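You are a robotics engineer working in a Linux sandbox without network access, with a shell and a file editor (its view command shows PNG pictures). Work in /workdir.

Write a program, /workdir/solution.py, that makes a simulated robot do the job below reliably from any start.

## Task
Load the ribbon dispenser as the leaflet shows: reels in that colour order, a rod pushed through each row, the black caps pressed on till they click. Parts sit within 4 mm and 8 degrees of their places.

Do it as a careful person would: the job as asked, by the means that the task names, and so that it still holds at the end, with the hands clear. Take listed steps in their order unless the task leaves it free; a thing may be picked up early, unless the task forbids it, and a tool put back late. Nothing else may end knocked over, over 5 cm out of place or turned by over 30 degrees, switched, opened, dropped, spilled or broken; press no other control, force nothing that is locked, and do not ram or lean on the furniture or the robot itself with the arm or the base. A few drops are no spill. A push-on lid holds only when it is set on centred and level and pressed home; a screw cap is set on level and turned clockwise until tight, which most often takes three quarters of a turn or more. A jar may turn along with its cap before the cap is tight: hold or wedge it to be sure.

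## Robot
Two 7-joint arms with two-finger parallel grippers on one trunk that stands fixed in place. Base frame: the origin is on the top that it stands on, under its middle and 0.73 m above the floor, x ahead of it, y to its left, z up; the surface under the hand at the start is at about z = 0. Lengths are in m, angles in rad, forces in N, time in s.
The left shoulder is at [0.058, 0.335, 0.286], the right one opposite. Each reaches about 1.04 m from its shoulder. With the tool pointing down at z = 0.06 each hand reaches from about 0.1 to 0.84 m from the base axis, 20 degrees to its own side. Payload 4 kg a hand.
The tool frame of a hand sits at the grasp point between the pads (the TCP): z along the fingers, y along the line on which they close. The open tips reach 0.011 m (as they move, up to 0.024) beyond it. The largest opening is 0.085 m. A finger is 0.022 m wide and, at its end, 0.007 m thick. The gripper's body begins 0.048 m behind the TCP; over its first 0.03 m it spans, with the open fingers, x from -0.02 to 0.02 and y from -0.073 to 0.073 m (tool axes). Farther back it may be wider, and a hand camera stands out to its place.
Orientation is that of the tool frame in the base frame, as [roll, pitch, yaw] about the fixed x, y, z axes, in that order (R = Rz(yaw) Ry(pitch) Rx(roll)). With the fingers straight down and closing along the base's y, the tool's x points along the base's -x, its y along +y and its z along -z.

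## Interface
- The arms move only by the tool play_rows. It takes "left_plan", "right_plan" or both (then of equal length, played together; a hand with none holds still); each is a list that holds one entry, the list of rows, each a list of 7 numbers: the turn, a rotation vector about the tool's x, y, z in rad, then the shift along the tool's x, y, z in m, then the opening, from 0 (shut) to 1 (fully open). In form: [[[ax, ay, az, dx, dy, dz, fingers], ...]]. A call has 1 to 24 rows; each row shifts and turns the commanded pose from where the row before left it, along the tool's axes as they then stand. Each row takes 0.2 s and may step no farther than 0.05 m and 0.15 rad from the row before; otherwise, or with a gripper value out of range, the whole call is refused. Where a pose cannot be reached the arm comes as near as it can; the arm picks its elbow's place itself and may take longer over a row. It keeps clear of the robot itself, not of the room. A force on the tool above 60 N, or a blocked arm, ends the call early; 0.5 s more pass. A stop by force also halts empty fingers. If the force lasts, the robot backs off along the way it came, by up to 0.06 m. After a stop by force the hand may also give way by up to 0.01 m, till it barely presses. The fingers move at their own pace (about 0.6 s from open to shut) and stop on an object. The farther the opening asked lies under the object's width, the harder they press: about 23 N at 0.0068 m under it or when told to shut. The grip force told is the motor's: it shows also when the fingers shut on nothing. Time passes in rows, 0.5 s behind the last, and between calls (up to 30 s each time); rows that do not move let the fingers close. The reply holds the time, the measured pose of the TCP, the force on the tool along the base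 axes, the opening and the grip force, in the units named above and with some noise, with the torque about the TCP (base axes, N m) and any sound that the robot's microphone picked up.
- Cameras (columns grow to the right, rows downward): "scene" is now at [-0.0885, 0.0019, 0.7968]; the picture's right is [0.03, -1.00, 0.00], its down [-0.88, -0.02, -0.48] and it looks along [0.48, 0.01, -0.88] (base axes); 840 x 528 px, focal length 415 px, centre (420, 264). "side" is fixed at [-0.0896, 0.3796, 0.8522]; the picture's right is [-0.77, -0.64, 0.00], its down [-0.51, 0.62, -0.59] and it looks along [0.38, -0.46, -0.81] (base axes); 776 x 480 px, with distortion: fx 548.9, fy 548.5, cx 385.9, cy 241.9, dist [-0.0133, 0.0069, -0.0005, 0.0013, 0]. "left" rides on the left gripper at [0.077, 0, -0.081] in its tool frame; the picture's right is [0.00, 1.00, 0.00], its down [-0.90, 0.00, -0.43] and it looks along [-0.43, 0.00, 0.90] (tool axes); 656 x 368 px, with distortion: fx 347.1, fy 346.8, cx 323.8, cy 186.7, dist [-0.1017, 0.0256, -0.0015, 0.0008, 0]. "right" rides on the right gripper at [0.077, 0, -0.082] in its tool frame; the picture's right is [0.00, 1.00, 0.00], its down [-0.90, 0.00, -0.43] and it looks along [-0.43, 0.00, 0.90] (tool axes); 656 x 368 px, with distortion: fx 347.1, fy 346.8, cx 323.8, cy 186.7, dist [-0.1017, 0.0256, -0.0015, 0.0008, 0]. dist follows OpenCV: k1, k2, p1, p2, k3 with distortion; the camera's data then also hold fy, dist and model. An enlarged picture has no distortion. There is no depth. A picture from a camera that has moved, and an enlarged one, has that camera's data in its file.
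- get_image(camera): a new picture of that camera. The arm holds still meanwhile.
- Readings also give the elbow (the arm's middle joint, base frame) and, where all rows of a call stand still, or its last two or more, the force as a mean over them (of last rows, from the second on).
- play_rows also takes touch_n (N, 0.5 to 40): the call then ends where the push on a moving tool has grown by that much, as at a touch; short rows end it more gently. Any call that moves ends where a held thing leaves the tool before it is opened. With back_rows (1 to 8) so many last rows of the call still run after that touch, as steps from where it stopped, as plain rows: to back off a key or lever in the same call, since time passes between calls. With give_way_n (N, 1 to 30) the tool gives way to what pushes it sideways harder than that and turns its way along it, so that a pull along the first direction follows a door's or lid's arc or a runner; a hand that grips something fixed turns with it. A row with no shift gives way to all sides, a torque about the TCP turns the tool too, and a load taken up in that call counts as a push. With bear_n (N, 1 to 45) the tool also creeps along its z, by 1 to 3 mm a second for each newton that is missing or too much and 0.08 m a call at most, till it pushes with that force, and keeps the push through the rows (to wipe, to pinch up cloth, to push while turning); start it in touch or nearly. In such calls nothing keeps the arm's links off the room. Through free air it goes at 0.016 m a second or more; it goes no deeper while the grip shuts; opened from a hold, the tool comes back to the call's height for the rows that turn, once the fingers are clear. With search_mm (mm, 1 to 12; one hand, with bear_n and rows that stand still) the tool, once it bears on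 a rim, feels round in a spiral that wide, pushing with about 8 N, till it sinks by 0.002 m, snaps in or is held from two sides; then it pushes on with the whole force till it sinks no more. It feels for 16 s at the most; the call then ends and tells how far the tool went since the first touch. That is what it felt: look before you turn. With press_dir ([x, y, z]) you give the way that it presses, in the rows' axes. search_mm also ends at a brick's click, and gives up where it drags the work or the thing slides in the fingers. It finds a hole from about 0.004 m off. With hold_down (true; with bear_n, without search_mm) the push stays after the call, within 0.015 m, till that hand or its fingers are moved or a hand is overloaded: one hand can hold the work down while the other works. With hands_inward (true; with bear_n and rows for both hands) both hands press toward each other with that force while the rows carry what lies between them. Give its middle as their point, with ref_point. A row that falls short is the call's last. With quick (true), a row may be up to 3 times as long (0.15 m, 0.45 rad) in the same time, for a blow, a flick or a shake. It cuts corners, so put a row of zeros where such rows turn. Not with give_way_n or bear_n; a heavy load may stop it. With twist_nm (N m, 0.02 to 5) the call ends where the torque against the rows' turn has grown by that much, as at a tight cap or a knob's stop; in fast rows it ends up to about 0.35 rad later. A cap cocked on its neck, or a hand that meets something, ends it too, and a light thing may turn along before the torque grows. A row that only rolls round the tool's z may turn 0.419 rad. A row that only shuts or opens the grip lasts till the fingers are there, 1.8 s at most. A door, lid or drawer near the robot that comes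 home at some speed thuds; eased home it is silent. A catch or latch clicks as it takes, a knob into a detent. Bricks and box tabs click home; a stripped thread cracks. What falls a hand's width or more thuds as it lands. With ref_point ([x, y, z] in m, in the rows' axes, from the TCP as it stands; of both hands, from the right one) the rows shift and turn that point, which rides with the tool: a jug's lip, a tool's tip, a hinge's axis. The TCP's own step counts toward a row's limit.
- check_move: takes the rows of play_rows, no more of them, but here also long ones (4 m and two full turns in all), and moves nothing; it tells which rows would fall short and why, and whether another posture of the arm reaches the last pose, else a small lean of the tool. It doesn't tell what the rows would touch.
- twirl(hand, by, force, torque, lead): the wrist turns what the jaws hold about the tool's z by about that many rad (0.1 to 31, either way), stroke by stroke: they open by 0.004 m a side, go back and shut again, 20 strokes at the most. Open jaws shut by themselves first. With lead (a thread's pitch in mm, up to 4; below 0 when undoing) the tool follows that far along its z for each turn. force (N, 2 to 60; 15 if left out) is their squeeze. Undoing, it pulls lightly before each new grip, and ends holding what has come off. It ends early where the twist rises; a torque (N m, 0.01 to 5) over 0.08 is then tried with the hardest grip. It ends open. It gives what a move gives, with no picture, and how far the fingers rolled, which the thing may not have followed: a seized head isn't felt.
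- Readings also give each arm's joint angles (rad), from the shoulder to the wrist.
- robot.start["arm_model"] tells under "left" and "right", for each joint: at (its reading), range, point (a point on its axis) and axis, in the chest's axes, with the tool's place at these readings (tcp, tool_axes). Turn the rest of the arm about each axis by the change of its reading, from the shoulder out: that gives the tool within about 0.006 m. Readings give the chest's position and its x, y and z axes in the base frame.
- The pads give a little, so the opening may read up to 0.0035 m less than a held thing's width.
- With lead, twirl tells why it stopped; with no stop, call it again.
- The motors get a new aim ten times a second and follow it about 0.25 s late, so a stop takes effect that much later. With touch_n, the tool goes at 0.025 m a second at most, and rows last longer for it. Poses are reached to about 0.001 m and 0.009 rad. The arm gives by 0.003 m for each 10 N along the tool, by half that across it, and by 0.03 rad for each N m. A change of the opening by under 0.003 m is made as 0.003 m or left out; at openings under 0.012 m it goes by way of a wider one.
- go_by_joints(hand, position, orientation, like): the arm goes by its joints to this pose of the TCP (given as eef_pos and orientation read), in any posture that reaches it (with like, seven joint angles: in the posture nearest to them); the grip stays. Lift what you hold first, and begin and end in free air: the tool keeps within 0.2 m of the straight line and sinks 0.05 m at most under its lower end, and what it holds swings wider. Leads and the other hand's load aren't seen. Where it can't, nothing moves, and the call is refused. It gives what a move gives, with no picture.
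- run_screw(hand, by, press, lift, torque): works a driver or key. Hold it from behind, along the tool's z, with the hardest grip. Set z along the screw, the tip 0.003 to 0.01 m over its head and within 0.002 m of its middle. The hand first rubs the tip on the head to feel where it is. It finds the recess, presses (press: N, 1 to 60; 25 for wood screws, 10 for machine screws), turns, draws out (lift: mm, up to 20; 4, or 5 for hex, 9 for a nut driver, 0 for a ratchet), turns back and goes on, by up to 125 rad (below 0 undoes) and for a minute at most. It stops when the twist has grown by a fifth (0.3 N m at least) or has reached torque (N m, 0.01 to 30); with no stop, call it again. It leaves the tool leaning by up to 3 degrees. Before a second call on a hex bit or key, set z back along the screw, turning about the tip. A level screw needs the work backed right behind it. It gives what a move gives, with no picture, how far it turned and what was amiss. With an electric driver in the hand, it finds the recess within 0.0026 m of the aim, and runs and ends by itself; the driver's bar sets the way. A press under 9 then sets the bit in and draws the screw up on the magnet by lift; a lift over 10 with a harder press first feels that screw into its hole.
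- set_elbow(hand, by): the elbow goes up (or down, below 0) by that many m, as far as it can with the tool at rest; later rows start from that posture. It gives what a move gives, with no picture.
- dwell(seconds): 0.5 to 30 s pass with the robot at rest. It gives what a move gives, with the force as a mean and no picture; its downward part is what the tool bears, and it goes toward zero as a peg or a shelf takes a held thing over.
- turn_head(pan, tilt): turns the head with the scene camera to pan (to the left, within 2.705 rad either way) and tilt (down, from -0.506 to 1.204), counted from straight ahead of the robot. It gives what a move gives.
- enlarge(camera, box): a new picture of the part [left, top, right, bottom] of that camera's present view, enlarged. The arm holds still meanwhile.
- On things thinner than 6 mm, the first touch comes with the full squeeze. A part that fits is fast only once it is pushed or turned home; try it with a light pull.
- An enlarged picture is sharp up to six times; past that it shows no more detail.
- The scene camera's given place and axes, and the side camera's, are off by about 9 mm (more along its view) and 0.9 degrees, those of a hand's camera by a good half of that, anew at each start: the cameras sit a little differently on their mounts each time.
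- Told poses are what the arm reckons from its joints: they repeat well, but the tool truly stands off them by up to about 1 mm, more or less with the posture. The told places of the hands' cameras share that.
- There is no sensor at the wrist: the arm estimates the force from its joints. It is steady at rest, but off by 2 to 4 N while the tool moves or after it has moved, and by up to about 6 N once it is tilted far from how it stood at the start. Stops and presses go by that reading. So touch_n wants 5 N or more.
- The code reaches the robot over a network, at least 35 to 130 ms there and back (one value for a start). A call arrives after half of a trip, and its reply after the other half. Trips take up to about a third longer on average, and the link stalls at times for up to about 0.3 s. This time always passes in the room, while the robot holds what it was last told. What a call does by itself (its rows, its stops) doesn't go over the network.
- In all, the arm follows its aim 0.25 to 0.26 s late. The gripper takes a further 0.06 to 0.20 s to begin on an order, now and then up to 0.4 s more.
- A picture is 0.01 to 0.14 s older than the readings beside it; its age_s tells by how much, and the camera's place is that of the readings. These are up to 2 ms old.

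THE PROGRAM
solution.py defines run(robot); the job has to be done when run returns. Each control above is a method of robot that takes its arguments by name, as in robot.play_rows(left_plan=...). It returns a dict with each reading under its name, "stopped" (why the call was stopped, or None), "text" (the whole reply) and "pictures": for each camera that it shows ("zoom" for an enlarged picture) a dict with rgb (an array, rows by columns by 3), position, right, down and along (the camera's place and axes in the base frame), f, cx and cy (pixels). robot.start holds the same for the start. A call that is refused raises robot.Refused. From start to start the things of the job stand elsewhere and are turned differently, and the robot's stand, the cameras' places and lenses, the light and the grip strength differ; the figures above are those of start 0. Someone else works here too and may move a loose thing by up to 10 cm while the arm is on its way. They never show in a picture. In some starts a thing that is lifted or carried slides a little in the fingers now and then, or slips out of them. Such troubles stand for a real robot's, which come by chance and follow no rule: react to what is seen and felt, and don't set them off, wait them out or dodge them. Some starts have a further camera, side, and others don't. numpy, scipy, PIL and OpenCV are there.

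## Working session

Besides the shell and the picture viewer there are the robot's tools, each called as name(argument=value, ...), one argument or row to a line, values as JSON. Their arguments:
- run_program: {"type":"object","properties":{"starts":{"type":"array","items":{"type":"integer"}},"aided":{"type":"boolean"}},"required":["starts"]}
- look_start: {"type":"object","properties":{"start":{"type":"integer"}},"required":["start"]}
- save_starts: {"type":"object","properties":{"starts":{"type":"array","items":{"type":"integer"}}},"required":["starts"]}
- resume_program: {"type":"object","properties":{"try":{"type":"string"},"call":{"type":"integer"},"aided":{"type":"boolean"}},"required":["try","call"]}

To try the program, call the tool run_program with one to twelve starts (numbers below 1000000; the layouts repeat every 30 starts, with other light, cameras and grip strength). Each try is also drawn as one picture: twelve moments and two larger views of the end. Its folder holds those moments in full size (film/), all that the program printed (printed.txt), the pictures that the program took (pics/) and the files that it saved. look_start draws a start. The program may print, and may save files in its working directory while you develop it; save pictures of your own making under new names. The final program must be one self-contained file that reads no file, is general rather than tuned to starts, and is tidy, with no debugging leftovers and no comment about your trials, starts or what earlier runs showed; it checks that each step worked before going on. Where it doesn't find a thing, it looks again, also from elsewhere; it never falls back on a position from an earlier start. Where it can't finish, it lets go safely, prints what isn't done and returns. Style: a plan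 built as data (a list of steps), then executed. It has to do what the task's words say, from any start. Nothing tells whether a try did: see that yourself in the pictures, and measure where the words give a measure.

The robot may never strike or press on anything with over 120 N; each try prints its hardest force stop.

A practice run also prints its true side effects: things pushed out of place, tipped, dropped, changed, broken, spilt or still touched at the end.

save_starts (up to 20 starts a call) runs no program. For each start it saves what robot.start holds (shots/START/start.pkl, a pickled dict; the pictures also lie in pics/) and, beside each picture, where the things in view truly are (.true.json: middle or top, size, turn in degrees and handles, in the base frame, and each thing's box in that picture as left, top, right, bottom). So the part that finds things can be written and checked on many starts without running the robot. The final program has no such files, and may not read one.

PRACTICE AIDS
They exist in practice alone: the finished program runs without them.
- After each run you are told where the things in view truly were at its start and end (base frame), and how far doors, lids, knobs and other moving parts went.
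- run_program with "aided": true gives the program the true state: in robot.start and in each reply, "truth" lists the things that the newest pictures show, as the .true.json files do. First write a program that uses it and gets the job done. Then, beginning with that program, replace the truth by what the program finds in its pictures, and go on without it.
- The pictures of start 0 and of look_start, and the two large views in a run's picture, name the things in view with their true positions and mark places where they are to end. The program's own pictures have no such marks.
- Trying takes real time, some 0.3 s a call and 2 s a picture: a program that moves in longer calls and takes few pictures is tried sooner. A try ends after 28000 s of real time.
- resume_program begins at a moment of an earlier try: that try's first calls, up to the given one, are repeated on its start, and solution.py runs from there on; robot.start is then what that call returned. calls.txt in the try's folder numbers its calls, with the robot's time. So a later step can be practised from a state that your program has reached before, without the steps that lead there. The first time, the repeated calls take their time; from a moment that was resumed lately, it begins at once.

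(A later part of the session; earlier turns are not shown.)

```bash
cd /workdir && cat parts/g_bench.py
```

```text
# ---------------------------------------------------------------- the bench: seeing and getting about

HEAD_POSES = ((0, 1.1), (0.5, 1.0), (-0.5, 1.0), (0, 0.8))
# Views of the dispenser for each hand's camera: turn of the hand, height, and shift along x and y.
SURVEY_VIEWS = ((0, 0.12, 0, 0), (0.8, 0.09, 0, 0), (-0.8, 0.09, 0, 0), (0, 0.07, 0.05, 0), (0, 0.07, -0.05, 0))
ROBOT_BODY = np.array([box((-0.1, 0.08), (-0.055, 0.055), (0, 1))] +
                      [box((0, 0.115), (s * 0.275, s * 0.39), (0, 0.33)) for s in (1, -1)])
WORKSPACE = box((-0.12, 0.68), (-0.58, 0.58), (-1, 1))[None]  # beyond it there may be walls
AGREED = 0.35  # the share of the dispenser's edges that a fit has to find
CARRY_STEP, TRAVEL_HEIGHTS = 0.025, (0.11, 0.14, 0.19, 0.26, 0.34)


class Bench:
    """The robot and all that it knows of what stands before it."""

    def __init__(self, robot):
        self.robot, self.scene = robot, Camera("scene")
        self.arms = {side: Arm(robot, side) for side in ("left", "right")}
        self.overview = self.dispenser = self.leaflet = None
        self.parts, self.fitted, self.misses = [], [], []

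    def turn_head(self, pan, tilt):
        self.robot.turn_head(pan=pan, tilt=tilt)
        self.overview = View(self.robot.get_image(camera="scene")["pictures"]["scene"], self.scene)

    def zoom(self, point, half_width, wide=None):
        """An enlarged view round that point, by the camera of the wide view or else from the head."""
        wide = wide or self.overview
        half = wide.size * np.clip(half_width * wide.scale(point) / wide.size[0], 1 / 12, 1 / 2)
        middle = np.clip(wide.project(point), half, wide.size - half)
        reply = self.robot.enlarge(camera=wide.camera.name, box=np.r_[middle - half, middle + half].round(2).tolist())
        return View(reply["pictures"]["zoom"], wide.camera)

    def look_at(self, arm, part):
        """A view of the part by the hand's camera, enlarged if it is a cap."""
        return self.zoom(part.centre, 0.055, arm.look()) if part.kind is CAP else arm.look()

    def ready_arms(self):
        """Lifts the hands and sends them to rest, the right one first, which leaves the left one room."""
        left, right = self.arms.values()
        right.go(right.aim.raised(right.rest.p[2]), Pose(right.rest.p, right.aim.R))
        right.straighten()
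        left.go(left.aim.raised(left.rest.p[2]))
        left.straighten()

    def find_dispenser(self):
        for head_pose in HEAD_POSES:
            self.turn_head(*head_pose)
            for guess in dispenser_guesses(self.overview):
                dispenser = Dispenser(guess)
                view = self.zoom(dispenser.at(AXLE_Z * Z), 0.16)
                if dispenser.fit([view], (0.012, 0.008, 0.004, 0.002, 0.001), 0.02) > 0.75 * AGREED:
                    self.dispenser = dispenser
                    return
        raise Trouble("the dispenser is nowhere to be seen")

    def calibrate_hand(self, arm):
        """Learns how a hand's camera sits and sees colours, and tells where it finds the dispenser."""
        self.make_way(arm)
        views = []
        for angle, height, x, y in SURVEY_VIEWS:
            target = self.dispenser.at([x, y, AXLE_Z])
            arm.go(arm.leaned(Pose(target + height * Z, turn(angle * Z) @ arm.rest.R), pivot=target), opening=WIDEST)
            views.append(arm.look())
        fits = []
        for x, y in product((0, 0.025, -0.025), repeat=2):
            arm.camera.mount, guess = np.zeros(6), Dispenser(self.dispenser.place + [x, y, 0])
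            fits.append((guess.fit_with_hand_camera(views), guess, arm.camera.mount))
            if fits[-1][0] > 0.6:
                break
        agreement, found, arm.camera.mount = max(fits, key=lambda fit: fit[0])
        if agreement < AGREED:
            raise Trouble(f"the {arm.side} camera's views of the dispenser don't agree")
        arm.camera.grey = found.grey(views)
        return found

    def calibrate(self):
        """Finds the dispenser, and with it as the target learns how each camera sits and sees colours."""
        self.make_way()
        self.find_dispenser()
        view = self.zoom(self.dispenser.at(AXLE_Z * Z), 0.16)
        ray = view.ray(view.project(self.dispenser.at(AXLE_Z * Z)))
        right, self.dispenser = [self.calibrate_hand(self.arms[side]) for side in ("right", "left")]
        if norm(right.at(0 * Z) - self.dispenser.at(0 * Z)) > 0.005:
            raise Trouble("the hands' cameras don't agree where the dispenser is")
        self.scene.mount[3:] += rotvec(swing(ray, self.dispenser.at(AXLE_Z * Z) - view.eye)) @ view.told_axes
        if self.dispenser.fit([view], (0.004, 0.003, 0.002, 0.001, 0.001), 0, HEAD_MOUNT) < AGREED:
            raise Trouble("the head's view of the dispenser doesn't agree with the hands'")
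        self.scene.grey = self.dispenser.grey([view])

    def read_leaflet(self):
        self.make_way()
        for head_pose in HEAD_POSES:
            if head_pose is not HEAD_POSES[0]:
                self.turn_head(*head_pose)
            self.leaflet = Leaflet(self.overview)
            colours = self.leaflet.read(self.zoom(self.leaflet.at(PATCHES).mean(0), 0.15))
            if colours:
                return colours
        raise Trouble("the leaflet's colours can't be made out")

    def track_dispenser(self):
        """Follows the dispenser, should the board have shifted."""
        before = self.dispenser.place
        view = self.zoom(self.dispenser.at(AXLE_Z * Z), 0.16)
        agreement = self.dispenser.fit([view], (0.002, 0.001, 0.001), 0.002)
        if agreement < AGREED:
            self.dispenser.place = before
            agreement = self.dispenser.fit([view], (0.02, 0.008, 0.004, 0.002, 0.001), 0.01)
        if agreement < AGREED or norm((self.dispenser.place - before) * [1, 1, 0.05]) < 0.0005:
            self.dispenser.place = before
        return agreement >= AGREED

    def clearance(self, points, but=None):
        """How far the points keep from the table and all that is known to stand on it, but for one part."""
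        things = [self.dispenser, self.leaflet, *(p for p in self.parts if p is not but and p.centre is not None)]
        low = points[points[:, 2] < points[:, 2].min() + 0.1]
        return min(points[:, 2].min(), box_distance(points, ROBOT_BODY).min(), -box_distance(points, WORKSPACE).max(),
                   *(thing.distance(points if thing is self.leaflet else low).min() for thing in things if thing))

    def room(self, arm, pose, opening, but=None):
        return self.clearance(pose.at(hand_points(round(opening, 3))), but or arm.part)

    def travel(self, arm, goal, opening=None):
        """Takes the hand up, across at the lowest height that is free, and down to the goal."""
        for height in TRAVEL_HEIGHTS:
            across = arm.unwound(arm.aim.raised(height), goal.raised(height))
            rooms = [self.room(arm, pose, arm.opening) for pose in across[1:-1]]
            if arm.part:
                rooms += [self.clearance(arm.held(pose).points(), arm.part) for pose in across[1:-1]]
            if min(rooms) > 0.005:
                break
        arm.go(*across, goal, step=CARRY_STEP if arm.part else 0.04, opening=opening)

    def make_way(self, worker=None):
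        """Sends the other arm, or both, to rest. An empty arm whose posture has strayed is set right there."""
        for arm in self.arms.values():
            strayed = arm.strayed and not arm.part
            if (arm is not worker or strayed) and norm(arm.aim.p - arm.rest.p) > 0.01:
                arm.go(arm.aim.raised(0.16))
                with suppress(Trouble):
                    self.travel(arm, arm.rest)
            if arm is not worker and norm(arm.aim.p - arm.rest.p) > 0.01 or arm.strayed and not arm.part:
                arm.straighten()

    def hand_for(self, kind, point):
        """The hand that fits such parts, unless the point lies too far over on the other's side."""
        own, other = sorted(self.arms.values(), key=lambda arm: arm.side != kind.hand)
        return own if point @ own.inward < 0.2 else other

    def viewpoints(self, arm, points, distance):
        """Two free poses from which the hand's camera sees the points from different sides, past the walls."""
        point, options = points.mean(0), []
        for angle, tilt, farther in product(np.arange(-3, 3.1, 0.6), (0, 0.35, 0.7), (0, 0.05, 0.12)):
            R = turn(tilt * unit(np.cross(point, Z))) @ turn(angle * Z) @ arm.rest.R
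            pose = Pose(point - R @ (CAMERA_SEAT + (distance + farther) * CAMERA_WAY), R)
            pose = arm.leaned(pose, pivot=point)
            unseen = hidden(self.dispenser.local(points), self.dispenser.local(pose.at(CAMERA_SEAT)), np.array(WALLS))
            options.append((abs(abs(angle) - 0.6) + 3 * tilt + 15 * farther + 8 * unseen.mean(), pose))
        chosen = []
        for _, pose in sorted(options, key=lambda option: option[0]):
            sight = point - pose.at(CAMERA_SEAT)
            if (all(angle_between(sight, point - other.at(CAMERA_SEAT)) > 0.35 for other in chosen)
                    and arm.reaches(pose) and self.room(arm, pose, WIDEST) > 0.01):
                chosen.append(pose)
                if len(chosen) == 2:
                    return sorted(chosen, key=arm.aim.turn_to)
        return []

    def odds(self, part, spot, view):
        """Nil out of reach, on the leaflet's pictures and on the fingers; lower where something else stands."""
        uv = view.project(spot)
        sheet = np.float32(view.project(self.leaflet.at(SHEET_CORNERS)))
        if (box_distance(spot[None], WORKSPACE)[0] > -0.05 or box_distance(spot[None], ROBOT_BODY)[0] < 0 or
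                cv2.pointPolygonTest(sheet, uv.tolist(), False) > 0 or not view.inside(uv, 12) or
                view.camera is not self.scene and uv[1] > 0.65 * view.size[1]):
            return 0
        others = [self.leaflet, *(p for p in self.parts if p.colour != part.colour and p.centre is not None)]
        crowded = (abs(self.dispenser.local(spot)[:2]) < 0.085).all() or any(o.distance(spot) < 0.022 for o in others)
        return 0.75 if crowded else 1

    def trust(self, seen, part):
        """The match's score: nil if it is only another part, fitted already, and less where grips have failed."""
        def near(other):
            return other is not part and other.colour == seen.colour and norm(other.centre - seen.centre) < 0.015

        return 0 if any(map(near, self.fitted)) else seen.score * (0.7 + 0.3 * 0.6 ** sum(map(near, self.misses)))

    def sunk(self, seen, part):
        """Whether the match lies inside the table, the dispenser, a cradle or a fitted part, as no real part can."""
        if self.dispenser.distance(seen.centre[None])[0] < 0 and not self.dispenser.hides(seen.centre):
            return True
        points = seen.points()
        points = points[~self.dispenser.hides(points)]
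        things = [self.dispenser, *(other for other in self.fitted if other is not part)]
        return min(points[:, 2].min(), *(thing.distance(points).min() for thing in things)) < -0.0045

    def fallen(self, seen, part):
        """The match as it would lie had it dropped straight down."""
        for _ in range(6):
            seen = replace(seen, centre=seen.centre - max(0, self.clearance(seen.points(), part)) * Z)
        return seen

    def closest_match(self, part, guess, views):
        """The part as close views show it near the guess. A match in mid-air is tried again from below."""
        def match(near):
            wide = (near.axis, 0.2) if part.kind is ROD else ()
            states = [poses_near(near.centre, 0.007, near.axis, 0.08), poses_near(near.centre, 0.010, *wide)]
            return part.match(views, np.concatenate(states), hider=self.dispenser.hides)

        seen = match(guess)
        fallen = self.fallen(seen, part)
        return seen if norm(fallen.centre - seen.centre) < 0.005 else max(seen, match(fallen), key=lambda m: m.score)

    def sightings(self, part, views):
        """Distinct places where the views may show the part, the likeliest first."""
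        odds, found = partial(self.odds, part), []
        matches = [replace(seen, score=self.trust(seen, part))
                   for view in views for seen in part.sightings(view, odds, self.dispenser.hides)]
        for seen in sorted(matches, key=lambda seen: -seen.score):
            if seen.score > 0.7 * SURE and all(norm(seen.centre - other.centre) > 0.025 for other in found):
                found.append(seen)
        return found

    def board_views(self):
        self.make_way()
        return [self.zoom(self.dispenser.at([0, y, LYING_Z]), 0.26) for y in (0.2, -0.2)]

    def survey(self, views, *kinds):
        """Notes where the views show the parts of these kinds that are still loose."""
        loose = [part for part in self.parts if part.kind in kinds and part not in self.fitted]
        for colour in dict.fromkeys(part.colour for part in loose):
            alike = [part for part in loose if part.colour == colour]
            found = [seen for seen in self.sightings(alike[0], views)[:len(alike)] if seen.score > SURE]
            for part, seen in zip_longest(alike, sorted(found, key=lambda seen: seen.centre @ (Y - X))):
                part.centre, part.axis = (seen.centre, seen.axis) if seen else (None, None)

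    def inspect(self, part, guess, again=True):
        """Looks closely from two sides where the part is thought to be, and tells whether it is there."""
        arm, views = self.hand_for(part.kind, guess.centre), []
        self.make_way(arm)
        with suppress(Trouble):
            for pose in self.viewpoints(arm, guess.points(), 0.16 + 1.1 * part.kind.reach):
                self.travel(arm, pose, WIDEST)
                views.append(self.look_at(arm, guess))
        if not views:
            return False
        seen = self.closest_match(part, guess, views)
        if self.trust(seen, part) < SURE or self.sunk(seen, part) or not seen.has_its_colour(views):
            return again and any(self.inspect(part, other, False) for other in self.sightings(part, [arm.look()])[:1])
        for twin in self.parts:
            if twin.colour == part.colour and twin.centre is not None and seen.distance(twin.centre) < 0.008:
                twin.centre = None
        sunk = np.clip(-self.clearance(seen.points(), part), 0, 0.0015)
        part.centre, part.axis = seen.centre + sunk * Z, seen.axis
        return True

    def searches(self, kind):
        """Views of ever more of the table: from the head, and then from the hand."""
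        views = self.board_views()
        self.survey(views, kind)
        yield views
        yield [self.zoom(np.array([x, y, 0]), 0.3) for x in (0.5, 0.15) for y in (0.45, 0, -0.45)]
        for y, x in product((0.3, 0, -0.3, 0.42, -0.42), (0.25, 0.5)):
            spot = x * X - y * self.arms[kind.hand].inward
            arm = self.hand_for(kind, spot)
            self.make_way(arm)
            for pose in self.viewpoints(arm, spot[None], 0.4)[:1]:
                with suppress(Trouble):
                    self.travel(arm, pose, WIDEST)
                yield [arm.look()]

    def locate(self, part):
        """Finds the part exactly: where it was last seen, or else by searching."""
        if part.centre is not None and self.inspect(part, self.fallen(part, part)):
            return
        for views in self.searches(part.kind):
            if any(self.inspect(part, seen, False) for seen in self.sightings(part, views)[:3]):
                return
        part.centre, self.misses = None, []
        raise Trouble(f"the {part} is nowhere to be seen")
```

```bash
cd /workdir && cat parts/h_job.py
```

```text
# ---------------------------------------------------------------- the job

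TRIES, PLACE_TOLERANCE, ANGLE_TOLERANCE = 9, 0.004, np.radians(8)
ROD_HOME, CAP_HOME = -WALL_OUT - ROD_NECK, WALL_OUT + CAP_END
ROD_BEFORE, CAP_STARTED = -WALL_OUT - ROD_TIP - 0.012, CAP_HOME + 0.004
ROD_STARTED = 0.06  # a rod this deep in its row stays there when let go
POCKET_OFFSETS = np.array([0, 1, -1, 0.5, -0.5, 2, -2, 1.5, -1.5, 3, -3]) / 1000
HOLE_OFFSETS = 0.0025 * np.array([0 * Z, Z, -Z, X, -X])
RESTING_SPOTS = list(product((-0.09, -0.04, 0.01, 0.05, 0.095), (0.11, 0.15, 0.21, 0.27, 0.41, 0.47)))
PRESSES = range(10, 41, 3)  # the rising forces on a cap, in newtons
GIVE = 0.0004  # how far a pressing hand gives way for each newton


@dataclass(eq=False)
class Step:
    """One part and the action that fits it. Places are those of its middle, in the dispenser's frame."""
    action: Callable
    part: Part
    row: str
    brought: np.ndarray  # where the hand brings it
    place: np.ndarray  # where it ends
    tries: int = 0

    @property
    def sense(self):
        """How the part's axis ends, along the rods or against them."""
        return -1 if self.part.kind is CAP else 1

    def __str__(self):
        return f"{self.part} of the {self.row} row"


def make_plan(colours):
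    """The job as a list of steps: the reels in these colours, then the rods, then the caps."""
    rows = (("far", np.array([ROW_X, 0, AXLE_Z])), ("near", np.array([-ROW_X, 0, AXLE_Z])))
    pockets = [(row, middle + (k - 1.5) * PITCH * Y) for row, middle in rows for k in range(4)]
    return ([Step(Job.seat_reel, Part(REEL, colour), row, pocket, pocket)
             for colour, (row, pocket) in zip(colours, pockets)] +
            [Step(Job.thread_rod, Part(ROD, "wood"), row, middle + ROD_BEFORE * Y, middle + ROD_HOME * Y)
             for row, middle in rows] +
            [Step(Job.press_cap, Part(CAP, "black"), row, middle + CAP_STARTED * Y, middle + CAP_HOME * Y)
             for row, middle in rows])


def holds(part):
    """Ways in which the part may lie in the fingers, as (cost, hold). A slanting rod lies in the pads' corners."""
    kind = part.kind
    pitches = 0.155 * np.array((-6, -4.5, -3, -1, 0, 1, 3, 4.5, 6) if kind is ROD else range(-10, 11))
    for way in (1, -1):
        for pitch, (rank, along) in product(pitches, enumerate(kind.grips)):
            axis = way * np.array([np.cos(pitch), 0, np.sin(pitch)])
            depth = kind.depth + 0.009 * abs(np.tan(pitch)) * (kind is ROD)
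            yield 3 * abs(pitch) + 0.4 * rank, Hold(kind, part.colour, depth * Z - along * axis, axis)
        if kind is not ROD:
            yield 2, Hold(kind, part.colour, (finger_reach(0.02) + kind.width / 6) * Z, way * Y)


class Job(Bench):
    """The actions on the parts, and the running of the plan."""

    def __init__(self, robot):
        super().__init__(robot)
        self.plan, self.failed_grasps, self.troubles = [], [], (Trouble, robot.Refused)

    def bringing(self, step, hold):
        """The pose in which its own hand brings the step's part with that hold, or None if the hold won't do."""
        arm = self.arms[hold.kind.hand]
        pose = arm.placing(hold, self.dispenser.at(step.brought), step.sense * self.dispenser.way)
        if norm(hold.axis[1:]) < 0.4 and arm.reaches(pose) and self.room(arm, pose, hold.width, step.part) > -0.0005:
            return pose

    def usable(self, arm, step):
        """The pose in which the hand brings the step's part with its present hold."""
        pose = self.bringing(step, arm.hold)
        if pose is None or arm.side != step.part.kind.hand:
            raise Trouble(f"the {step.part} needs a better grip")
        return pose

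    def grasps(self, arm, step):
        """Ways to grip the step's part as (cost, pose, hold). Those like one that has failed there cost more."""
        part = step.part
        failed = [pose.R for pose in self.failed_grasps if part.distance(pose.p) < 0.03]
        for cost, hold in holds(part):
            upright = hold.tool_for(part.centre, part.axis)
            cost += 2 * (self.bringing(step, hold) is None)
            for roll in np.arange(-31, 32) * 0.1:
                pose = upright.turned(roll * part.axis, part.centre)
                if pose.tilt < 1:
                    failures = sum((abs((pose.R * other).sum(0)) > 0.9).all() for other in failed)
                    yield cost + pose.tilt + 0.2 * angle_between(pose.R[:, 0], arm.inward) + 1.5 * failures, pose, hold

    def best_grasp(self, arm, step):
        """The pose and the opening of the grasp that costs least, where each millimetre of room lacking counts too."""
        best, least = None, np.inf
        for cost, pose, hold in sorted(self.grasps(arm, step), key=lambda option: option[0]):
            if cost < least and arm.reaches(pose) and arm.reaches(pose.back(0.05)):
                room = min(self.room(arm, pose.back(back), opening, step.part)
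                           for back, opening in ((0, hold.width), (0, hold.opening), (0.025, hold.opening)))
                cost += 1500 * max(0, 0.0008 - room)
                if room > -0.003 and cost < least:
                    best, least = (pose, hold.opening), cost
        if best is None:
            raise Trouble(f"the fingers can't get at the {step.part}")
        return best

    def fetch(self, step):
        """Grips the step's part and takes it out of where it lies."""
        part = step.part
        arm = self.hand_for(part.kind, part.centre)
        self.misses.append(replace(part))
        pose, opening = self.best_grasp(arm, step)
        self.failed_grasps.append(pose)
        self.travel(arm, pose.back(0.055), opening)
        arm.go(pose.back(0.03))
        if not arm.feel(pose, 8, 0.002):
            raise Trouble(f"something is in the way to the {part}")
        arm.take(part)
        self.misses.pop()
        self.failed_grasps.clear()
        self.lift(arm)
        self.track_dispenser()
        return arm

    def lift(self, arm):
        """Raises what the hand holds, once a rod's tip is drawn out of its row."""
        tip = arm.held(arm.pose).at(ROD_TIP)
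        if arm.part.kind is ROD and self.dispenser.hides(tip):
            arm.go(arm.aim.moved(-(self.dispenser.local(tip)[1] + WALL_OUT + 0.012) * self.dispenser.way), step=0.01)
        arm.go(arm.aim.moved(0.03 * Z), step=0.015)

    def depth(self, part, step):
        """How far the tip of a rod is in the step's row, or its rod's tip in a cap; below zero if it isn't."""
        x, y, z = self.dispenser.local(part.at(ROD_TIP) if part.kind is ROD else part.centre) - step.place * [1, 0, 1]
        if np.hypot(x, z) > 0.01 or y < -WALL_OUT or part.kind is CAP and y < WALL_OUT:
            return -1
        return y + WALL_OUT if part.kind is ROD else ROD_HOME + ROD_TIP + CAP_END - y

    def check_hold(self, arm):
        """Sees how the part lies in the fingers now."""
        guess, closing = arm.held(arm.pose), arm.pose.R[:, 1]
        views = [self.look_at(arm, guess)]
        if guess.kind is ROD:
            views.append(self.zoom(guess.centre, 0.15))

        def between_pads(states):
            aside = (states[:, :3] - arm.pose.p) @ closing
            return np.column_stack([states[:, :3] - np.outer(aside - np.clip(aside, -0.001, 0.001), closing),
                                    squared(states[:, 3:] @ arm.pose.R) @ arm.pose.R.T])

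        states = np.concatenate([poses_near(guess.centre, spread, guess.axis, spread / guess.kind.reach, 1000)
                                 for spread in (0.002, 0.006, 0.012)])
        seen = guess.match(views, states, between_pads)
        if seen.score < 0.6 * SURE:
            raise Trouble(f"the {seen} can't be made out in the fingers")
        arm.note_hold(seen)

    def resting_poses(self, arm):
        """Poses that set the held part on a free spot where its own hand gets at it, as (cost, pose)."""
        things = [part for part in self.parts if part is not arm.part and part.centre is not None]
        slants = (0,) if abs(arm.hold.axis[2]) < 0.7 else (0, 0.2, -0.2)  # from these it rocks back level
        axes = [Z, -Z, *(unit(heading(self.dispenser.place[2] + k * np.pi / 4) + slant * Z)
                         for k in range(8) for slant in slants)]
        own = self.arms[arm.part.kind.hand]
        for (x, y), side, axis in product(RESTING_SPOTS, (1, -1), axes):
            lain = replace(arm.part, centre=self.dispenser.at([x, side * y, 0]), axis=axis)
            lain.centre += (BOARD_Z * (y < BOARD[1, 1]) - lain.points()[:, 2].min()) * Z
            points = lain.points()
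            room = min(0.04, self.dispenser.free_round(points), *(thing.distance(points).min() for thing in things))
            handy = self.hand_for(lain.kind, lain.centre) is own and own.reaches(Pose(lain.centre, own.rest.R))
            if room > 0.012 and handy and box_distance(points, WORKSPACE).max() < -0.08:
                for roll in np.arange(-3, 3.2, 0.25):
                    pose = arm.hold.tool_for(lain.centre, axis, roll)
                    effort = 0.3 * pose.turn_to(arm.aim) + 3 * norm(pose.p - arm.aim.p)
                    if pose.tilt < 1:
                        yield abs(axis[2]) * (8 - 100 * room) + pose.tilt + effort - 25 * room, pose

    def lay_down(self, arm):
        """Sets what the hand holds on a free spot, with its axis level if that can be."""
        with suppress(Trouble):
            self.check_hold(arm)
        for _, pose in sorted(self.resting_poses(arm), key=lambda option: option[0]):
            if arm.reaches(pose) and self.room(arm, pose.moved(0.003 * Z), arm.hold.opening) > 0:
                self.travel(arm, pose.moved(0.025 * Z))
                arm.feel(pose.moved(-0.012 * Z), 6, 0.002, 0.003)
                arm.release()
                return
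        raise Trouble(f"there is no free spot for the {arm.part}")

    def in_place(self, seen, step):
        return (norm(seen.centre - self.dispenser.at(step.place)) < PLACE_TOLERANCE and
                abs(seen.axis @ self.dispenser.way) > np.cos(ANGLE_TOLERANCE))

    def shows_done(self, view, step):
        """Whether the view bears out the step's part in its place, and no pose near it much better."""
        place, way = self.dispenser.at(step.place), step.sense * self.dispenser.way

        def match(shift, wobble):
            low, high = np.r_[place - shift, way - wobble], np.r_[place + shift, way + wobble]
            return step.part.match([view], RANDOM.uniform(low, high, (1500, 6)),
                                   lambda states: with_unit_axes(np.clip(states, low, high)), EXACT[1:-1],
                                   self.dispenser.hides).score

        return match(0.002, 0.03) > max(0.75 * SURE, 0.8 * match(0.012, 0.3))

    def note_done(self, step):
        step.part.centre, step.part.axis = self.dispenser.at(step.place), step.sense * self.dispenser.way
        if step.part not in self.fitted:
            self.fitted.append(step.part)

    def confirm(self, step, view):
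        if not self.shows_done(view, step):
            raise Trouble(f"the {step.part} isn't seen in its place")

    def seat_reel(self, step):
        """Lowers the reel into its pocket, feeling for it along the row if it lands on a divider."""
        if self.in_place(step.part, step):
            return self.note_done(step)
        arm = self.fetch(step)
        self.travel(arm, self.usable(arm, step).moved(0.055 * Z))
        for offset in POCKET_OFFSETS:
            self.check_hold(arm)
            goal = self.usable(arm, step).moved(offset * self.dispenser.way)
            arm.go(goal.moved(0.022 * Z), step=0.015)
            if arm.feel(goal.moved(-0.002 * Z), 6, 0.006, 0.004):
                arm.release()
                self.note_done(step)
                arm.go(arm.aim.moved(0.055 * Z), step=0.02)
                return self.confirm(step, arm.look())
            arm.go(goal.moved(0.035 * Z), step=0.015)
        raise Trouble(f"the {step.part} won't go into its pocket")

    def start_rod(self, step):
        """Takes the rod and pushes it in as far as the fingers can follow."""
        arm = self.fetch(step)
        way, mouth = self.dispenser.way, self.dispenser.at([step.place[0], -WALL_OUT, AXLE_Z])
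        self.travel(arm, self.usable(arm, step))
        for offset in HOLE_OFFSETS:
            self.check_hold(arm)
            start = self.usable(arm, step).moved(offset)
            stroke = (mouth - start.p) @ way - 0.016
            if stroke < ROD_STARTED + 0.012:
                raise Trouble("the rod needs a better grip")
            arm.go(start, step=0.01)
            if arm.feel(start.moved(stroke * way), 10, 0.004):
                arm.release()
                arm.go(arm.aim.moved(0.045 * Z), step=0.02)
                return
            arm.go(start, step=0.01)
        raise Trouble("the rod won't go into its row")

    def get_behind(self, arm, point, way):
        """Brings the shut fingers down a little short of the point."""
        self.travel(arm, arm.behind(point - 0.012 * way, way).moved(0.04 * Z), 0)
        if not arm.feel(arm.behind(point - 0.012 * way, way), 8, 0.002, 0.01):
            raise Trouble(f"something is in the way of the {arm.side} fingers")

    def thread_rod(self, step):
        """Starts the rod in its row, and pushes it home by its head with the shut fingers."""
        rod, arm = step.part, self.arms["right"]
        if self.in_place(rod, step):
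            return self.note_done(step)
        if self.depth(rod, step) < ROD_STARTED:
            self.start_rod(step)
        way, home = self.dispenser.way, self.dispenser.at(step.place + ROD_END * Y)
        self.get_behind(arm, home + (rod.at(ROD_END) - home) @ way * way, way)
        if arm.feel(arm.behind(home + 0.004 * way, way), 10, 0.007):
            self.note_done(step)
        else:
            rod.centre = self.dispenser.at(step.place) + (arm.pose.p - arm.behind(home, way).p) @ way * way
        arm.go(arm.aim.moved(-0.01 * way), arm.aim.moved(0.05 * Z - 0.01 * way), step=0.02)
        self.confirm(step, self.zoom(rod.centre, 0.16))

    def back_rod(self, step):
        """Sets the right hand's shut fingers against the head of the row's rod."""
        arm, way = self.arms["right"], self.dispenser.way
        head = self.dispenser.at([step.place[0], ROD_HOME + ROD_END, AXLE_Z])
        self.get_behind(arm, head, way)
        arm.feel(arm.behind(head + 0.005 * way, way), 7, 0.008, 0.002)

    def start_cap(self, step):
        """Takes the cap and slips it over the rod's tip, feeling round for that if it doesn't go on."""
        arm = self.fetch(step)
        way, arm.clicked = self.dispenser.way, False
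        self.travel(arm, self.usable(arm, step).moved(0.016 * way))
        self.back_rod(step)
        for offset in HOLE_OFFSETS:
            self.check_hold(arm)
            goal = self.usable(arm, step).moved(offset)
            arm.go(goal.moved(0.016 * way), step=0.01)
            if arm.feel(goal.moved(-0.003 * way), 8, 0.007, 0.002):
                arm.release()
                arm.go(arm.aim.moved(0.045 * Z), step=0.02)
                return
            arm.go(goal.moved(0.016 * way), step=0.01)
        raise Trouble("the cap won't go onto the rod's tip")

    def move_both(self, goals, step):
        """Moves both hands at once and lets them settle. Tells whether that ran to its end."""
        paths = {arm: arm.path([goal], step) for arm, goal in goals.items()}
        count, plans = max(map(len, paths.values())) + 2, {}
        for arm, path in paths.items():
            plans |= arm.plan(path + path[-1:] * (count - len(path)))
        reply = self.robot.play_rows(**plans)
        for arm, goal in goals.items():
            arm.read(reply)
            arm.aim = arm.pose if reply["stopped"] else goal
        return not reply["stopped"]

    def squeeze(self):
        """Presses the hands together along the rods, ever harder till just past a click, and parts them again."""
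        ways = {arm: arm.inward[1] * self.dispenser.way for arm in self.arms.values()}
        for force in PRESSES:
            clicked = self.arms["left"].clicked
            goals = {arm: arm.aim.moved(GIVE * np.clip(force + arm.force @ way, 0, 7) * way)
                     for arm, way in ways.items()}
            if not self.move_both(goals, 0.004) or clicked:
                break
        for distance in (0, 0.025):
            self.move_both({arm: arm.pose.moved(-distance * way) for arm, way in ways.items()}, 0.01)

    def press_cap(self, step):
        """Starts the cap on its rod, and presses it till it clicks while the other hand backs the rod."""
        cap, arm = step.part, self.arms["left"]
        if self.depth(cap, step) < 0:
            self.start_cap(step)
        else:
            self.back_rod(step)
        way = self.dispenser.way
        home = self.dispenser.at(step.place + CAP_END * Y + HOLE_OFFSETS[(step.tries - 1) % len(HOLE_OFFSETS)])
        self.get_behind(arm, home + ((cap.centre - home) @ way + CAP_END) * way, -way)
        arm.feel(arm.behind(home, -way), 8, 0.008, 0.002)
        self.squeeze()
        if not arm.clicked:
            raise Trouble("the cap didn't click")
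        arm.clicked = False
        self.note_done(step)
        self.free_hands()

    def free_hands(self):
        """Draws the hands back from the work, has them set down what they hold, and sends them to rest."""
        for arm in self.arms.values():
            if arm.part and arm.part.kind is CAP and self.dispenser.hides(arm.held(arm.pose).centre):
                arm.release()
            if arm.part:
                self.lift(arm)
            elif arm.aim.p[2] < TRAVEL_HEIGHTS[0]:
                arm.go(arm.aim.back(0.05), step=0.02)
        for arm in self.arms.values():
            if arm.part:
                self.make_way(arm)
                self.lay_down(arm)
                arm.go(arm.aim.back(0.05), step=0.02)
        self.make_way()

    def locked(self, step):
        """Whether a rod or a cap that was fitted after it holds the step's part in its row."""
        return any(later.part in self.fitted for later in self.plan[self.plan.index(step):]
                   if later.row == step.row and later.part.kind is not step.part.kind)

    def review(self):
        """Looks over the fitted reels and rods, and tells which aren't seen in place. Loose ones are taken up again."""
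        self.free_hands()
        if not self.track_dispenser():
            self.find_dispenser()
        view, amiss = self.zoom(self.dispenser.at(AXLE_Z * Z), 0.16), []
        for step in self.plan:
            if step.part in self.fitted:
                self.note_done(step)
                if not (step.part.kind is CAP or self.shows_done(view, step) or
                        self.inspect(step.part, replace(step.part), False) and self.in_place(step.part, step)):
                    print(f"{step}: no longer seen in its place")
                    amiss.append(step)
                    if not self.locked(step):
                        self.fitted.remove(step.part)
        self.make_way()
        return amiss

    def perform(self, step):
        step.tries += 1
        self.locate(step.part)
        step.action(self, step)

    def undone(self):
        return [step for step in self.plan if step.part not in self.fitted]

    def next_step(self):
        """The first step that is undone. A reel that keeps failing waits for other reels to get out of its way."""
        reels = [step for step in self.undone() if step.part.kind is REEL]
        return min(reels, key=lambda step: step.tries // 3) if reels else self.undone()[0]

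    def persist(self, action):
        """Runs an action, up to three times if it meets with trouble."""
        for left in (2, 1, 0):
            try:
                return action()
            except self.troubles as trouble:
                if not left:
                    raise
                print(f"Once more: {trouble}")

    def execute(self, plan):
        """Takes the steps in their order, with a review after each sort of part and after any trouble."""
        self.plan, self.parts, amiss = plan, [step.part for step in plan], []
        self.survey(self.board_views(), REEL, ROD)
        while self.undone():
            step = self.next_step()
            if step.tries == TRIES:
                raise Trouble(f"the {step} failed {TRIES} times")
            try:
                self.perform(step)
                if any(other.part.kind is step.part.kind for other in self.undone()):
                    continue
            except self.troubles as trouble:
                print(f"{step}: {trouble}")
            amiss = self.persist(self.review)
        if amiss:
            raise Trouble("the last review didn't find in its place: " + ", ".join(map(str, amiss)))

    def give_up(self):
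        """Leaves the hands empty and clear. What can't be set on a free spot is set down where it is."""
        with suppress(*self.troubles):
            self.free_hands()
        for arm in self.arms.values():
            with suppress(*self.troubles):
                if arm.part:
                    arm.feel(arm.aim.moved(-arm.aim.p[2] * Z), 6, 0.002)
                    arm.release()
                arm.go(arm.aim.raised(0.2))


def run(robot):
    job = Job(robot)
    try:
        job.persist(job.ready_arms)
        job.persist(job.calibrate)
        job.execute(make_plan(job.persist(job.read_leaflet)))
        print("Done: the dispenser is loaded.")
    except Exception as trouble:
        job.give_up()
        print(f"Stopped: {trouble}")
        print("Not done:", ", ".join(map(str, job.undone())) or ("the last check" if job.plan else "the whole job"))
```

```bash
cd /workdir && cat parts/f_arm.py
```

```text
# ---------------------------------------------------------------- the arms

WIDEST = 0.085
LEAST_SPAN, MOST_SPAN, MOST_ACROSS, MOST_OUT = 0.258, 0.70, 0.5, 0.125  # from a shoulder to its wrist
CAMERA_SEAT, CAMERA_WAY = np.array([0.077, 0, -0.081]), np.array([-0.43, 0, 0.90])


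class Pose(NamedTuple):
    """A place and axes of the tool."""
    p: np.ndarray
    R: np.ndarray

    def at(self, local):
        return self.p + local @ self.R.T

    def moved(self, shift):
        return Pose(self.p + shift, self.R)

    def back(self, distance):
        return self.moved(-distance * self.R[:, 2])

    def raised(self, height):
        return self.moved(max(0, height - self.p[2]) * Z)

    def turned(self, vector, pivot):
        return Pose(pivot + turn(vector) @ (self.p - pivot), turn(vector) @ self.R)

    def toward(self, other, share):
        return Pose(self.p + share * (other.p - self.p), self.R @ turn(share * rotvec(self.R.T @ other.R)))

    def turn_to(self, other):
        return norm(rotvec(self.R.T @ other.R))

    @property
    def tilt(self):
        return angle_between(self.R[:, 2], -Z)


def finger_reach(opening):
    """How far the finger tips stand beyond the TCP."""
    return 0.024 - 0.057 * (1 - np.sqrt(1 - (opening / 0.114 - 0.103) ** 2))


@cache
def hand_points(opening):
    """Points all over the pads, finger links, body, wrist and camera, in the tool's frame."""
    tip, gap = finger_reach(opening), opening / 2
    blocks = [((-0.011, 0.011), (gap, gap + 0.007), (tip - 0.037, tip), 0.008),
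              ((-0.0135, 0.0135), (gap, gap + 0.025), (-0.048, tip - 0.037), 0.014),
              ((-0.02, 0.02), (0, 0.073), (-0.078, -0.048), 0.02),
              ((-0.04, 0.04), (0, 0.045), (-0.33, -0.085), 0.045),
              ((0.045, 0.1), (0, 0.025), (-0.115, -0.068), 0.028)]
    half = np.array([point for *spans, cell in blocks for point in
                     product(*(np.linspace(a, b, int(np.ceil((b - a) / cell)) + 1) for a, b in spans))])
    return np.concatenate([half, half * [1, -1, 1]])


def squared(axes):
    """Axes in the tool's frame as the pads leave them: lying along their faces, or straight across."""
    return unit(axes * np.where(abs(axes[..., 1:2]) > 0.7, Y, X + Z))


class Hold(Part):
    """A part as it lies in the tool's frame, gripped by its flank or by its two end faces."""

    @property
    def by_faces(self):
        return abs(self.axis[1]) > 0.7

    @property
    def width(self):
        return 2 * self.kind.bodies[0][2] if self.by_faces else self.kind.width

    @property
    def opening(self):
        return self.width + 0.008 if self.by_faces else self.kind.opening

    def tool_for(self, centre, axis, roll=0.0):
        """The pose of the tool that puts the part there, rolled about its axis from the most upright one."""
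        R = turn(roll * axis) @ frame(axis, -Z if abs(axis[2]) < 0.99 else X) @ frame(self.axis, Z).T
        return Pose(centre - R @ self.centre, R)


class Arm:
    """One arm: its readings, the pose that it was last told, and what it holds."""

    def __init__(self, robot, side):
        self.robot, self.side, self.camera = robot, side, Camera(side)
        self.inward = -Y if side == "left" else Y
        self.rest = Pose(np.array([0.36, 0, 0.36]) - 0.4 * self.inward, frame(self.inward))
        model = robot.start["arm_model"][side]
        points, axes = np.array(model["point"]), np.array(model["axis"])
        self.shoulder = np.array([*points[0, :2], points[1, 2]]) + robot.start["chest position"]
        links = np.diff([points[1], points[3], points[5], model["tcp"]], axis=0)
        self.upper, self.lower, self.hand = norm(links)
        self.roll_signs = np.sign((axes[::2] * [Z, *links]).sum(1))
        self.part, self.hold, self.held_width, self.clicked = None, None, 0, False
        self.read(robot.start)
        self.aim, self.opening = self.pose, self.width

    def read(self, reply):
        self.pose = Pose(np.array(reply[f"{self.side}_eef_pos"]),
                         Rotation.from_euler("xyz", reply[f"{self.side}_orientation"]).as_matrix())
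        self.width, self.force = reply[f"{self.side}_width"], np.array(reply[f"{self.side}_wrist_force"])
        self.joints, self.elbow = np.array(reply[f"{self.side}_joint angles"]), np.array(reply[f"{self.side}_elbow"])
        self.clicked |= any(sound in str(reply.get("heard")) for sound in ("snap", "click"))

    def look(self):
        return View(self.robot.get_image(camera=self.side)["pictures"][self.side], self.camera)

    def wrist(self, pose):
        return pose.back(self.hand).p - self.shoulder

    def posture(self, pose):
        """The joint angles that reach the pose with the elbow straight up."""
        wrist, tool = self.wrist(pose), pose.R[:, 2]
        across = unit(np.cross(Z, wrist))
        elbow = np.arccos(np.clip((wrist @ wrist - self.upper ** 2 - self.lower ** 2)
                                  / (2 * self.upper * self.lower), -1, 1))
        lift = angle_between(Z, wrist) - np.arctan2(self.lower * np.sin(elbow), self.upper + self.lower * np.cos(elbow))
        forearm = turn((lift + elbow) * across) @ Z
        hinge = unit(np.cross(forearm, tool))
        rolls = self.roll_signs * [angle_about(Z, Y, across), 0, angle_about(forearm, across, hinge),
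                                   angle_about(tool, hinge, -pose.R[:, 1])]
        return np.insert(rolls, [1, 2, 3], [lift, elbow, angle_between(forearm, tool)])

    def reaches(self, pose):
        """Whether the pose is within the joints' ranges, and clear of the resting other arm and of side walls."""
        wrist = self.wrist(pose)
        return (LEAST_SPAN - 0.002 < norm(wrist) < MOST_SPAN and
                wrist @ (self.inward - 0.2 * X) < MOST_ACROSS and wrist @ self.inward > -MOST_OUT and
                (abs(self.posture(pose)) < [2.2, 2.0, 1, 3, 2.0, 1.95, 2.7]).all())

    @property
    def strayed(self):
        """Whether the arm has wandered far from the posture with the elbow up."""
        return abs(self.joints - self.posture(self.pose)).max() > 1.1

    def leaned(self, pose, axis=Y, pivot=None, least=LEAST_SPAN):
        """The pose, leaned about the axis just so far that the wrist keeps clear of the shoulder."""
        axis = axis * np.sign(np.cross(axis, -pose.R[:, 2]) @ (pose.p - self.shoulder + 0.1 * X))
        for angle in np.arange(0, 0.9, 0.01):
            leaned = pose.turned(angle * axis, pose.p if pivot is None else pivot)
            if norm(self.wrist(leaned)) >= least:
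                break
        return leaned

    def unwound(self, start, end):
        """Poses from start to end, turning the long way round if that keeps the last joint within its range."""
        def way(twist):
            plain = Pose(end.p, end.R @ turn(-twist * Z))
            return [Pose(p, R @ turn(share * twist * Z)) for share in np.linspace(0, 1, 9)
                    for p, R in [start.toward(plain, share)]]

        def strain(poses):
            return max(2.8, *abs(np.unwrap([self.posture(self.leaned(pose))[6] for pose in poses])))

        return min(map(way, (0, 3, -3)), key=strain)

    def path(self, way, step):
        """Poses along the way, each within one row of the last, leaned where they pass the shoulder."""
        poses = [self.aim]
        for start, end in zip([self.aim, *way], way):
            count = int(max(norm(end.p - start.p) / step, start.turn_to(end) / 0.125) + 0.999) or 1
            for k in range(1, count + 1):
                last, pose = poses[-1], start.toward(end, k / count)
                pose = pose if end is way[-1] and k == count else self.leaned(pose, least=LEAST_SPAN - 0.006)
                pieces = int(last.turn_to(pose) / 0.135) + 1
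                poses += [last.toward(pose, (piece + 1) / pieces) for piece in range(pieces)]
        return poses[1:]

    def plan(self, poses):
        """The rows of play_rows that lead through these poses, as its argument."""
        rows = [[*rotvec(last.R.T @ pose.R), *(pose.p - last.p) @ last.R, min(1, self.opening / WIDEST)]
                for last, pose in zip([self.aim, *poses], poses)]
        return {f"{self.side}_plan": [np.array(rows).tolist()]}

    def check_grip(self):
        """Raises if the fingers have closed further on what they hold. Unless they shut, it hangs at their tips."""
        if self.part and self.width < self.held_width - 0.003:
            self.read(self.robot.dwell(seconds=1))
            if self.width < 0.003:
                raise Trouble(f"the {self.let_be()} slipped out of the fingers")
            self.held_width, self.hold.centre = self.width, self.hold.centre + 0.01 * Z
            raise Trouble(f"the {self.part} has slid in the fingers")

    def arrived(self, reply, goal, free):
        """Takes in the reply to a move, and tells whether it ran to its end. Raises if it went wrong."""
        self.read(reply)
        short = norm(self.pose.p - goal.p) > (0.01 if free else 0.015) or self.pose.turn_to(goal) > 0.15
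        if reply["stopped"] or "out of reach" in reply["text"] or short and norm(self.force) < 12:
            self.aim = self.pose
        else:
            self.aim = goal.toward(self.pose, 0.4 if free and not short else 0)
        self.check_grip()
        if short and not reply["stopped"]:
            raise Trouble(f"the {self.side} arm fell short of its aim")
        return not reply["stopped"]

    def mind_elbow(self):
        """Raises an elbow that has swung out to the side, where it might meet the room."""
        if abs((self.elbow - self.shoulder) @ unit(np.cross(Z, self.wrist(self.pose)))) > 0.1:
            self.arrived(self.robot.set_elbow(hand=self.side, by=0.3), self.aim, False)

    def go(self, *way, step=0.04, opening=None, touch=None, free=True):
        """Moves along the poses. With a touch force it tells whether it got there; else a stop raises."""
        self.opening = self.opening if opening is None else opening
        path, options = self.path(way, step), {"touch_n": touch} if touch else {}
        count = 24 if touch else 12
        for poses in (path[first:first + count] for first in range(0, len(path), count)):
            if free and not touch and self.pose.p[2] > 0.07:
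                self.mind_elbow()
            reply = self.robot.play_rows(**self.plan(poses), **options)
            if not self.arrived(reply, poses[-1], free and not touch):
                if touch:
                    return False
                raise Trouble(f"the {self.side} arm was stopped: {reply['stopped']}")
        return True

    def feel(self, goal, force, slack, step=0.005):
        """Feels its way straight to the goal, and tells whether it came within the slack of it.

        The force is only an estimate, so a touch counts once it has come twice at the same place.
        """
        way, left = unit(goal.p - self.aim.p), np.inf
        for _ in range(8):
            done = self.go(goal, step=step, touch=force)
            before, left = left, (goal.p - self.pose.p) @ way
            if done or left < slack:
                return True
            if left > before - 0.0015:
                break
            self.go(goal.moved(-(left + 0.003) * way))
        return False

    def grip(self, opening):
        self.go(self.aim, opening=opening, free=False)

    def take(self, part):
        """Shuts the fingers on the part."""
        with suppress(Trouble):
            self.grip(0)
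        self.note_hold(part)
        if abs(self.width - self.hold.width + 0.001) > 0.0035 or norm(self.pose.p - self.aim.p) > 0.006:
            self.grip(min(WIDEST, max(self.hold.opening, self.width + 0.012)))
            raise Trouble(f"the fingers did not shut on the {part} as they should")
        self.part, self.held_width = part, self.width

    def note_hold(self, seen):
        """Keeps how the part lies in the tool's frame, where the pads centre it between them."""
        centre, axis = np.array([seen.centre - self.pose.p, seen.axis]) @ self.pose.R
        self.hold = Hold(seen.kind, seen.colour, centre * [1, 0, 1], squared(axis))

    def held(self, pose):
        """The held part as it would lie with the tool at that pose."""
        return Part(self.hold.kind, self.hold.colour, pose.at(self.hold.centre), pose.R @ self.hold.axis)

    def let_be(self):
        """Notes that the part is no longer held, and where it was left."""
        part, left = self.part, self.held(self.pose)
        part.centre, part.axis, self.part = left.centre, left.axis, None
        return part

    def release(self):
        self.let_be()
        self.grip(self.hold.width + 0.011)

    def placing(self, hold, centre, axis):
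        """The pose, as upright as can be, that puts a part there with that hold."""
        if hold.kind is REEL:
            axis = axis * np.copysign(1, (axis @ self.inward) * hold.axis[0])
        return self.leaned(hold.tool_for(centre, axis), axis, centre)

    def behind(self, point, way):
        """The pose in which the shut fingers push that way on the point.

        The left ones lie flat on it, which keeps a cap square. The right ones lean back to leave them room.
        """
        lean, overlap = (0, 0.009) if self.side == "left" else (0.365, 0.003)
        R = frame(way + lean * Z)
        return self.leaned(Pose(point - overlap * Z - R @ [0.011, 0, finger_reach(0)], R), way, point)

    def straighten(self):
        """Goes by its joints to the rest pose, in the posture from which the whole job is within reach."""
        reply = self.robot.go_by_joints(hand=self.side, position=self.rest.p.tolist(),
                                        orientation=Rotation.from_matrix(self.rest.R).as_euler("xyz").tolist(),
                                        like=self.posture(self.rest).tolist())
        if not self.arrived(reply, self.rest, True):
            raise Trouble(f"the {self.side} arm was stopped: {reply['stopped']}")
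```

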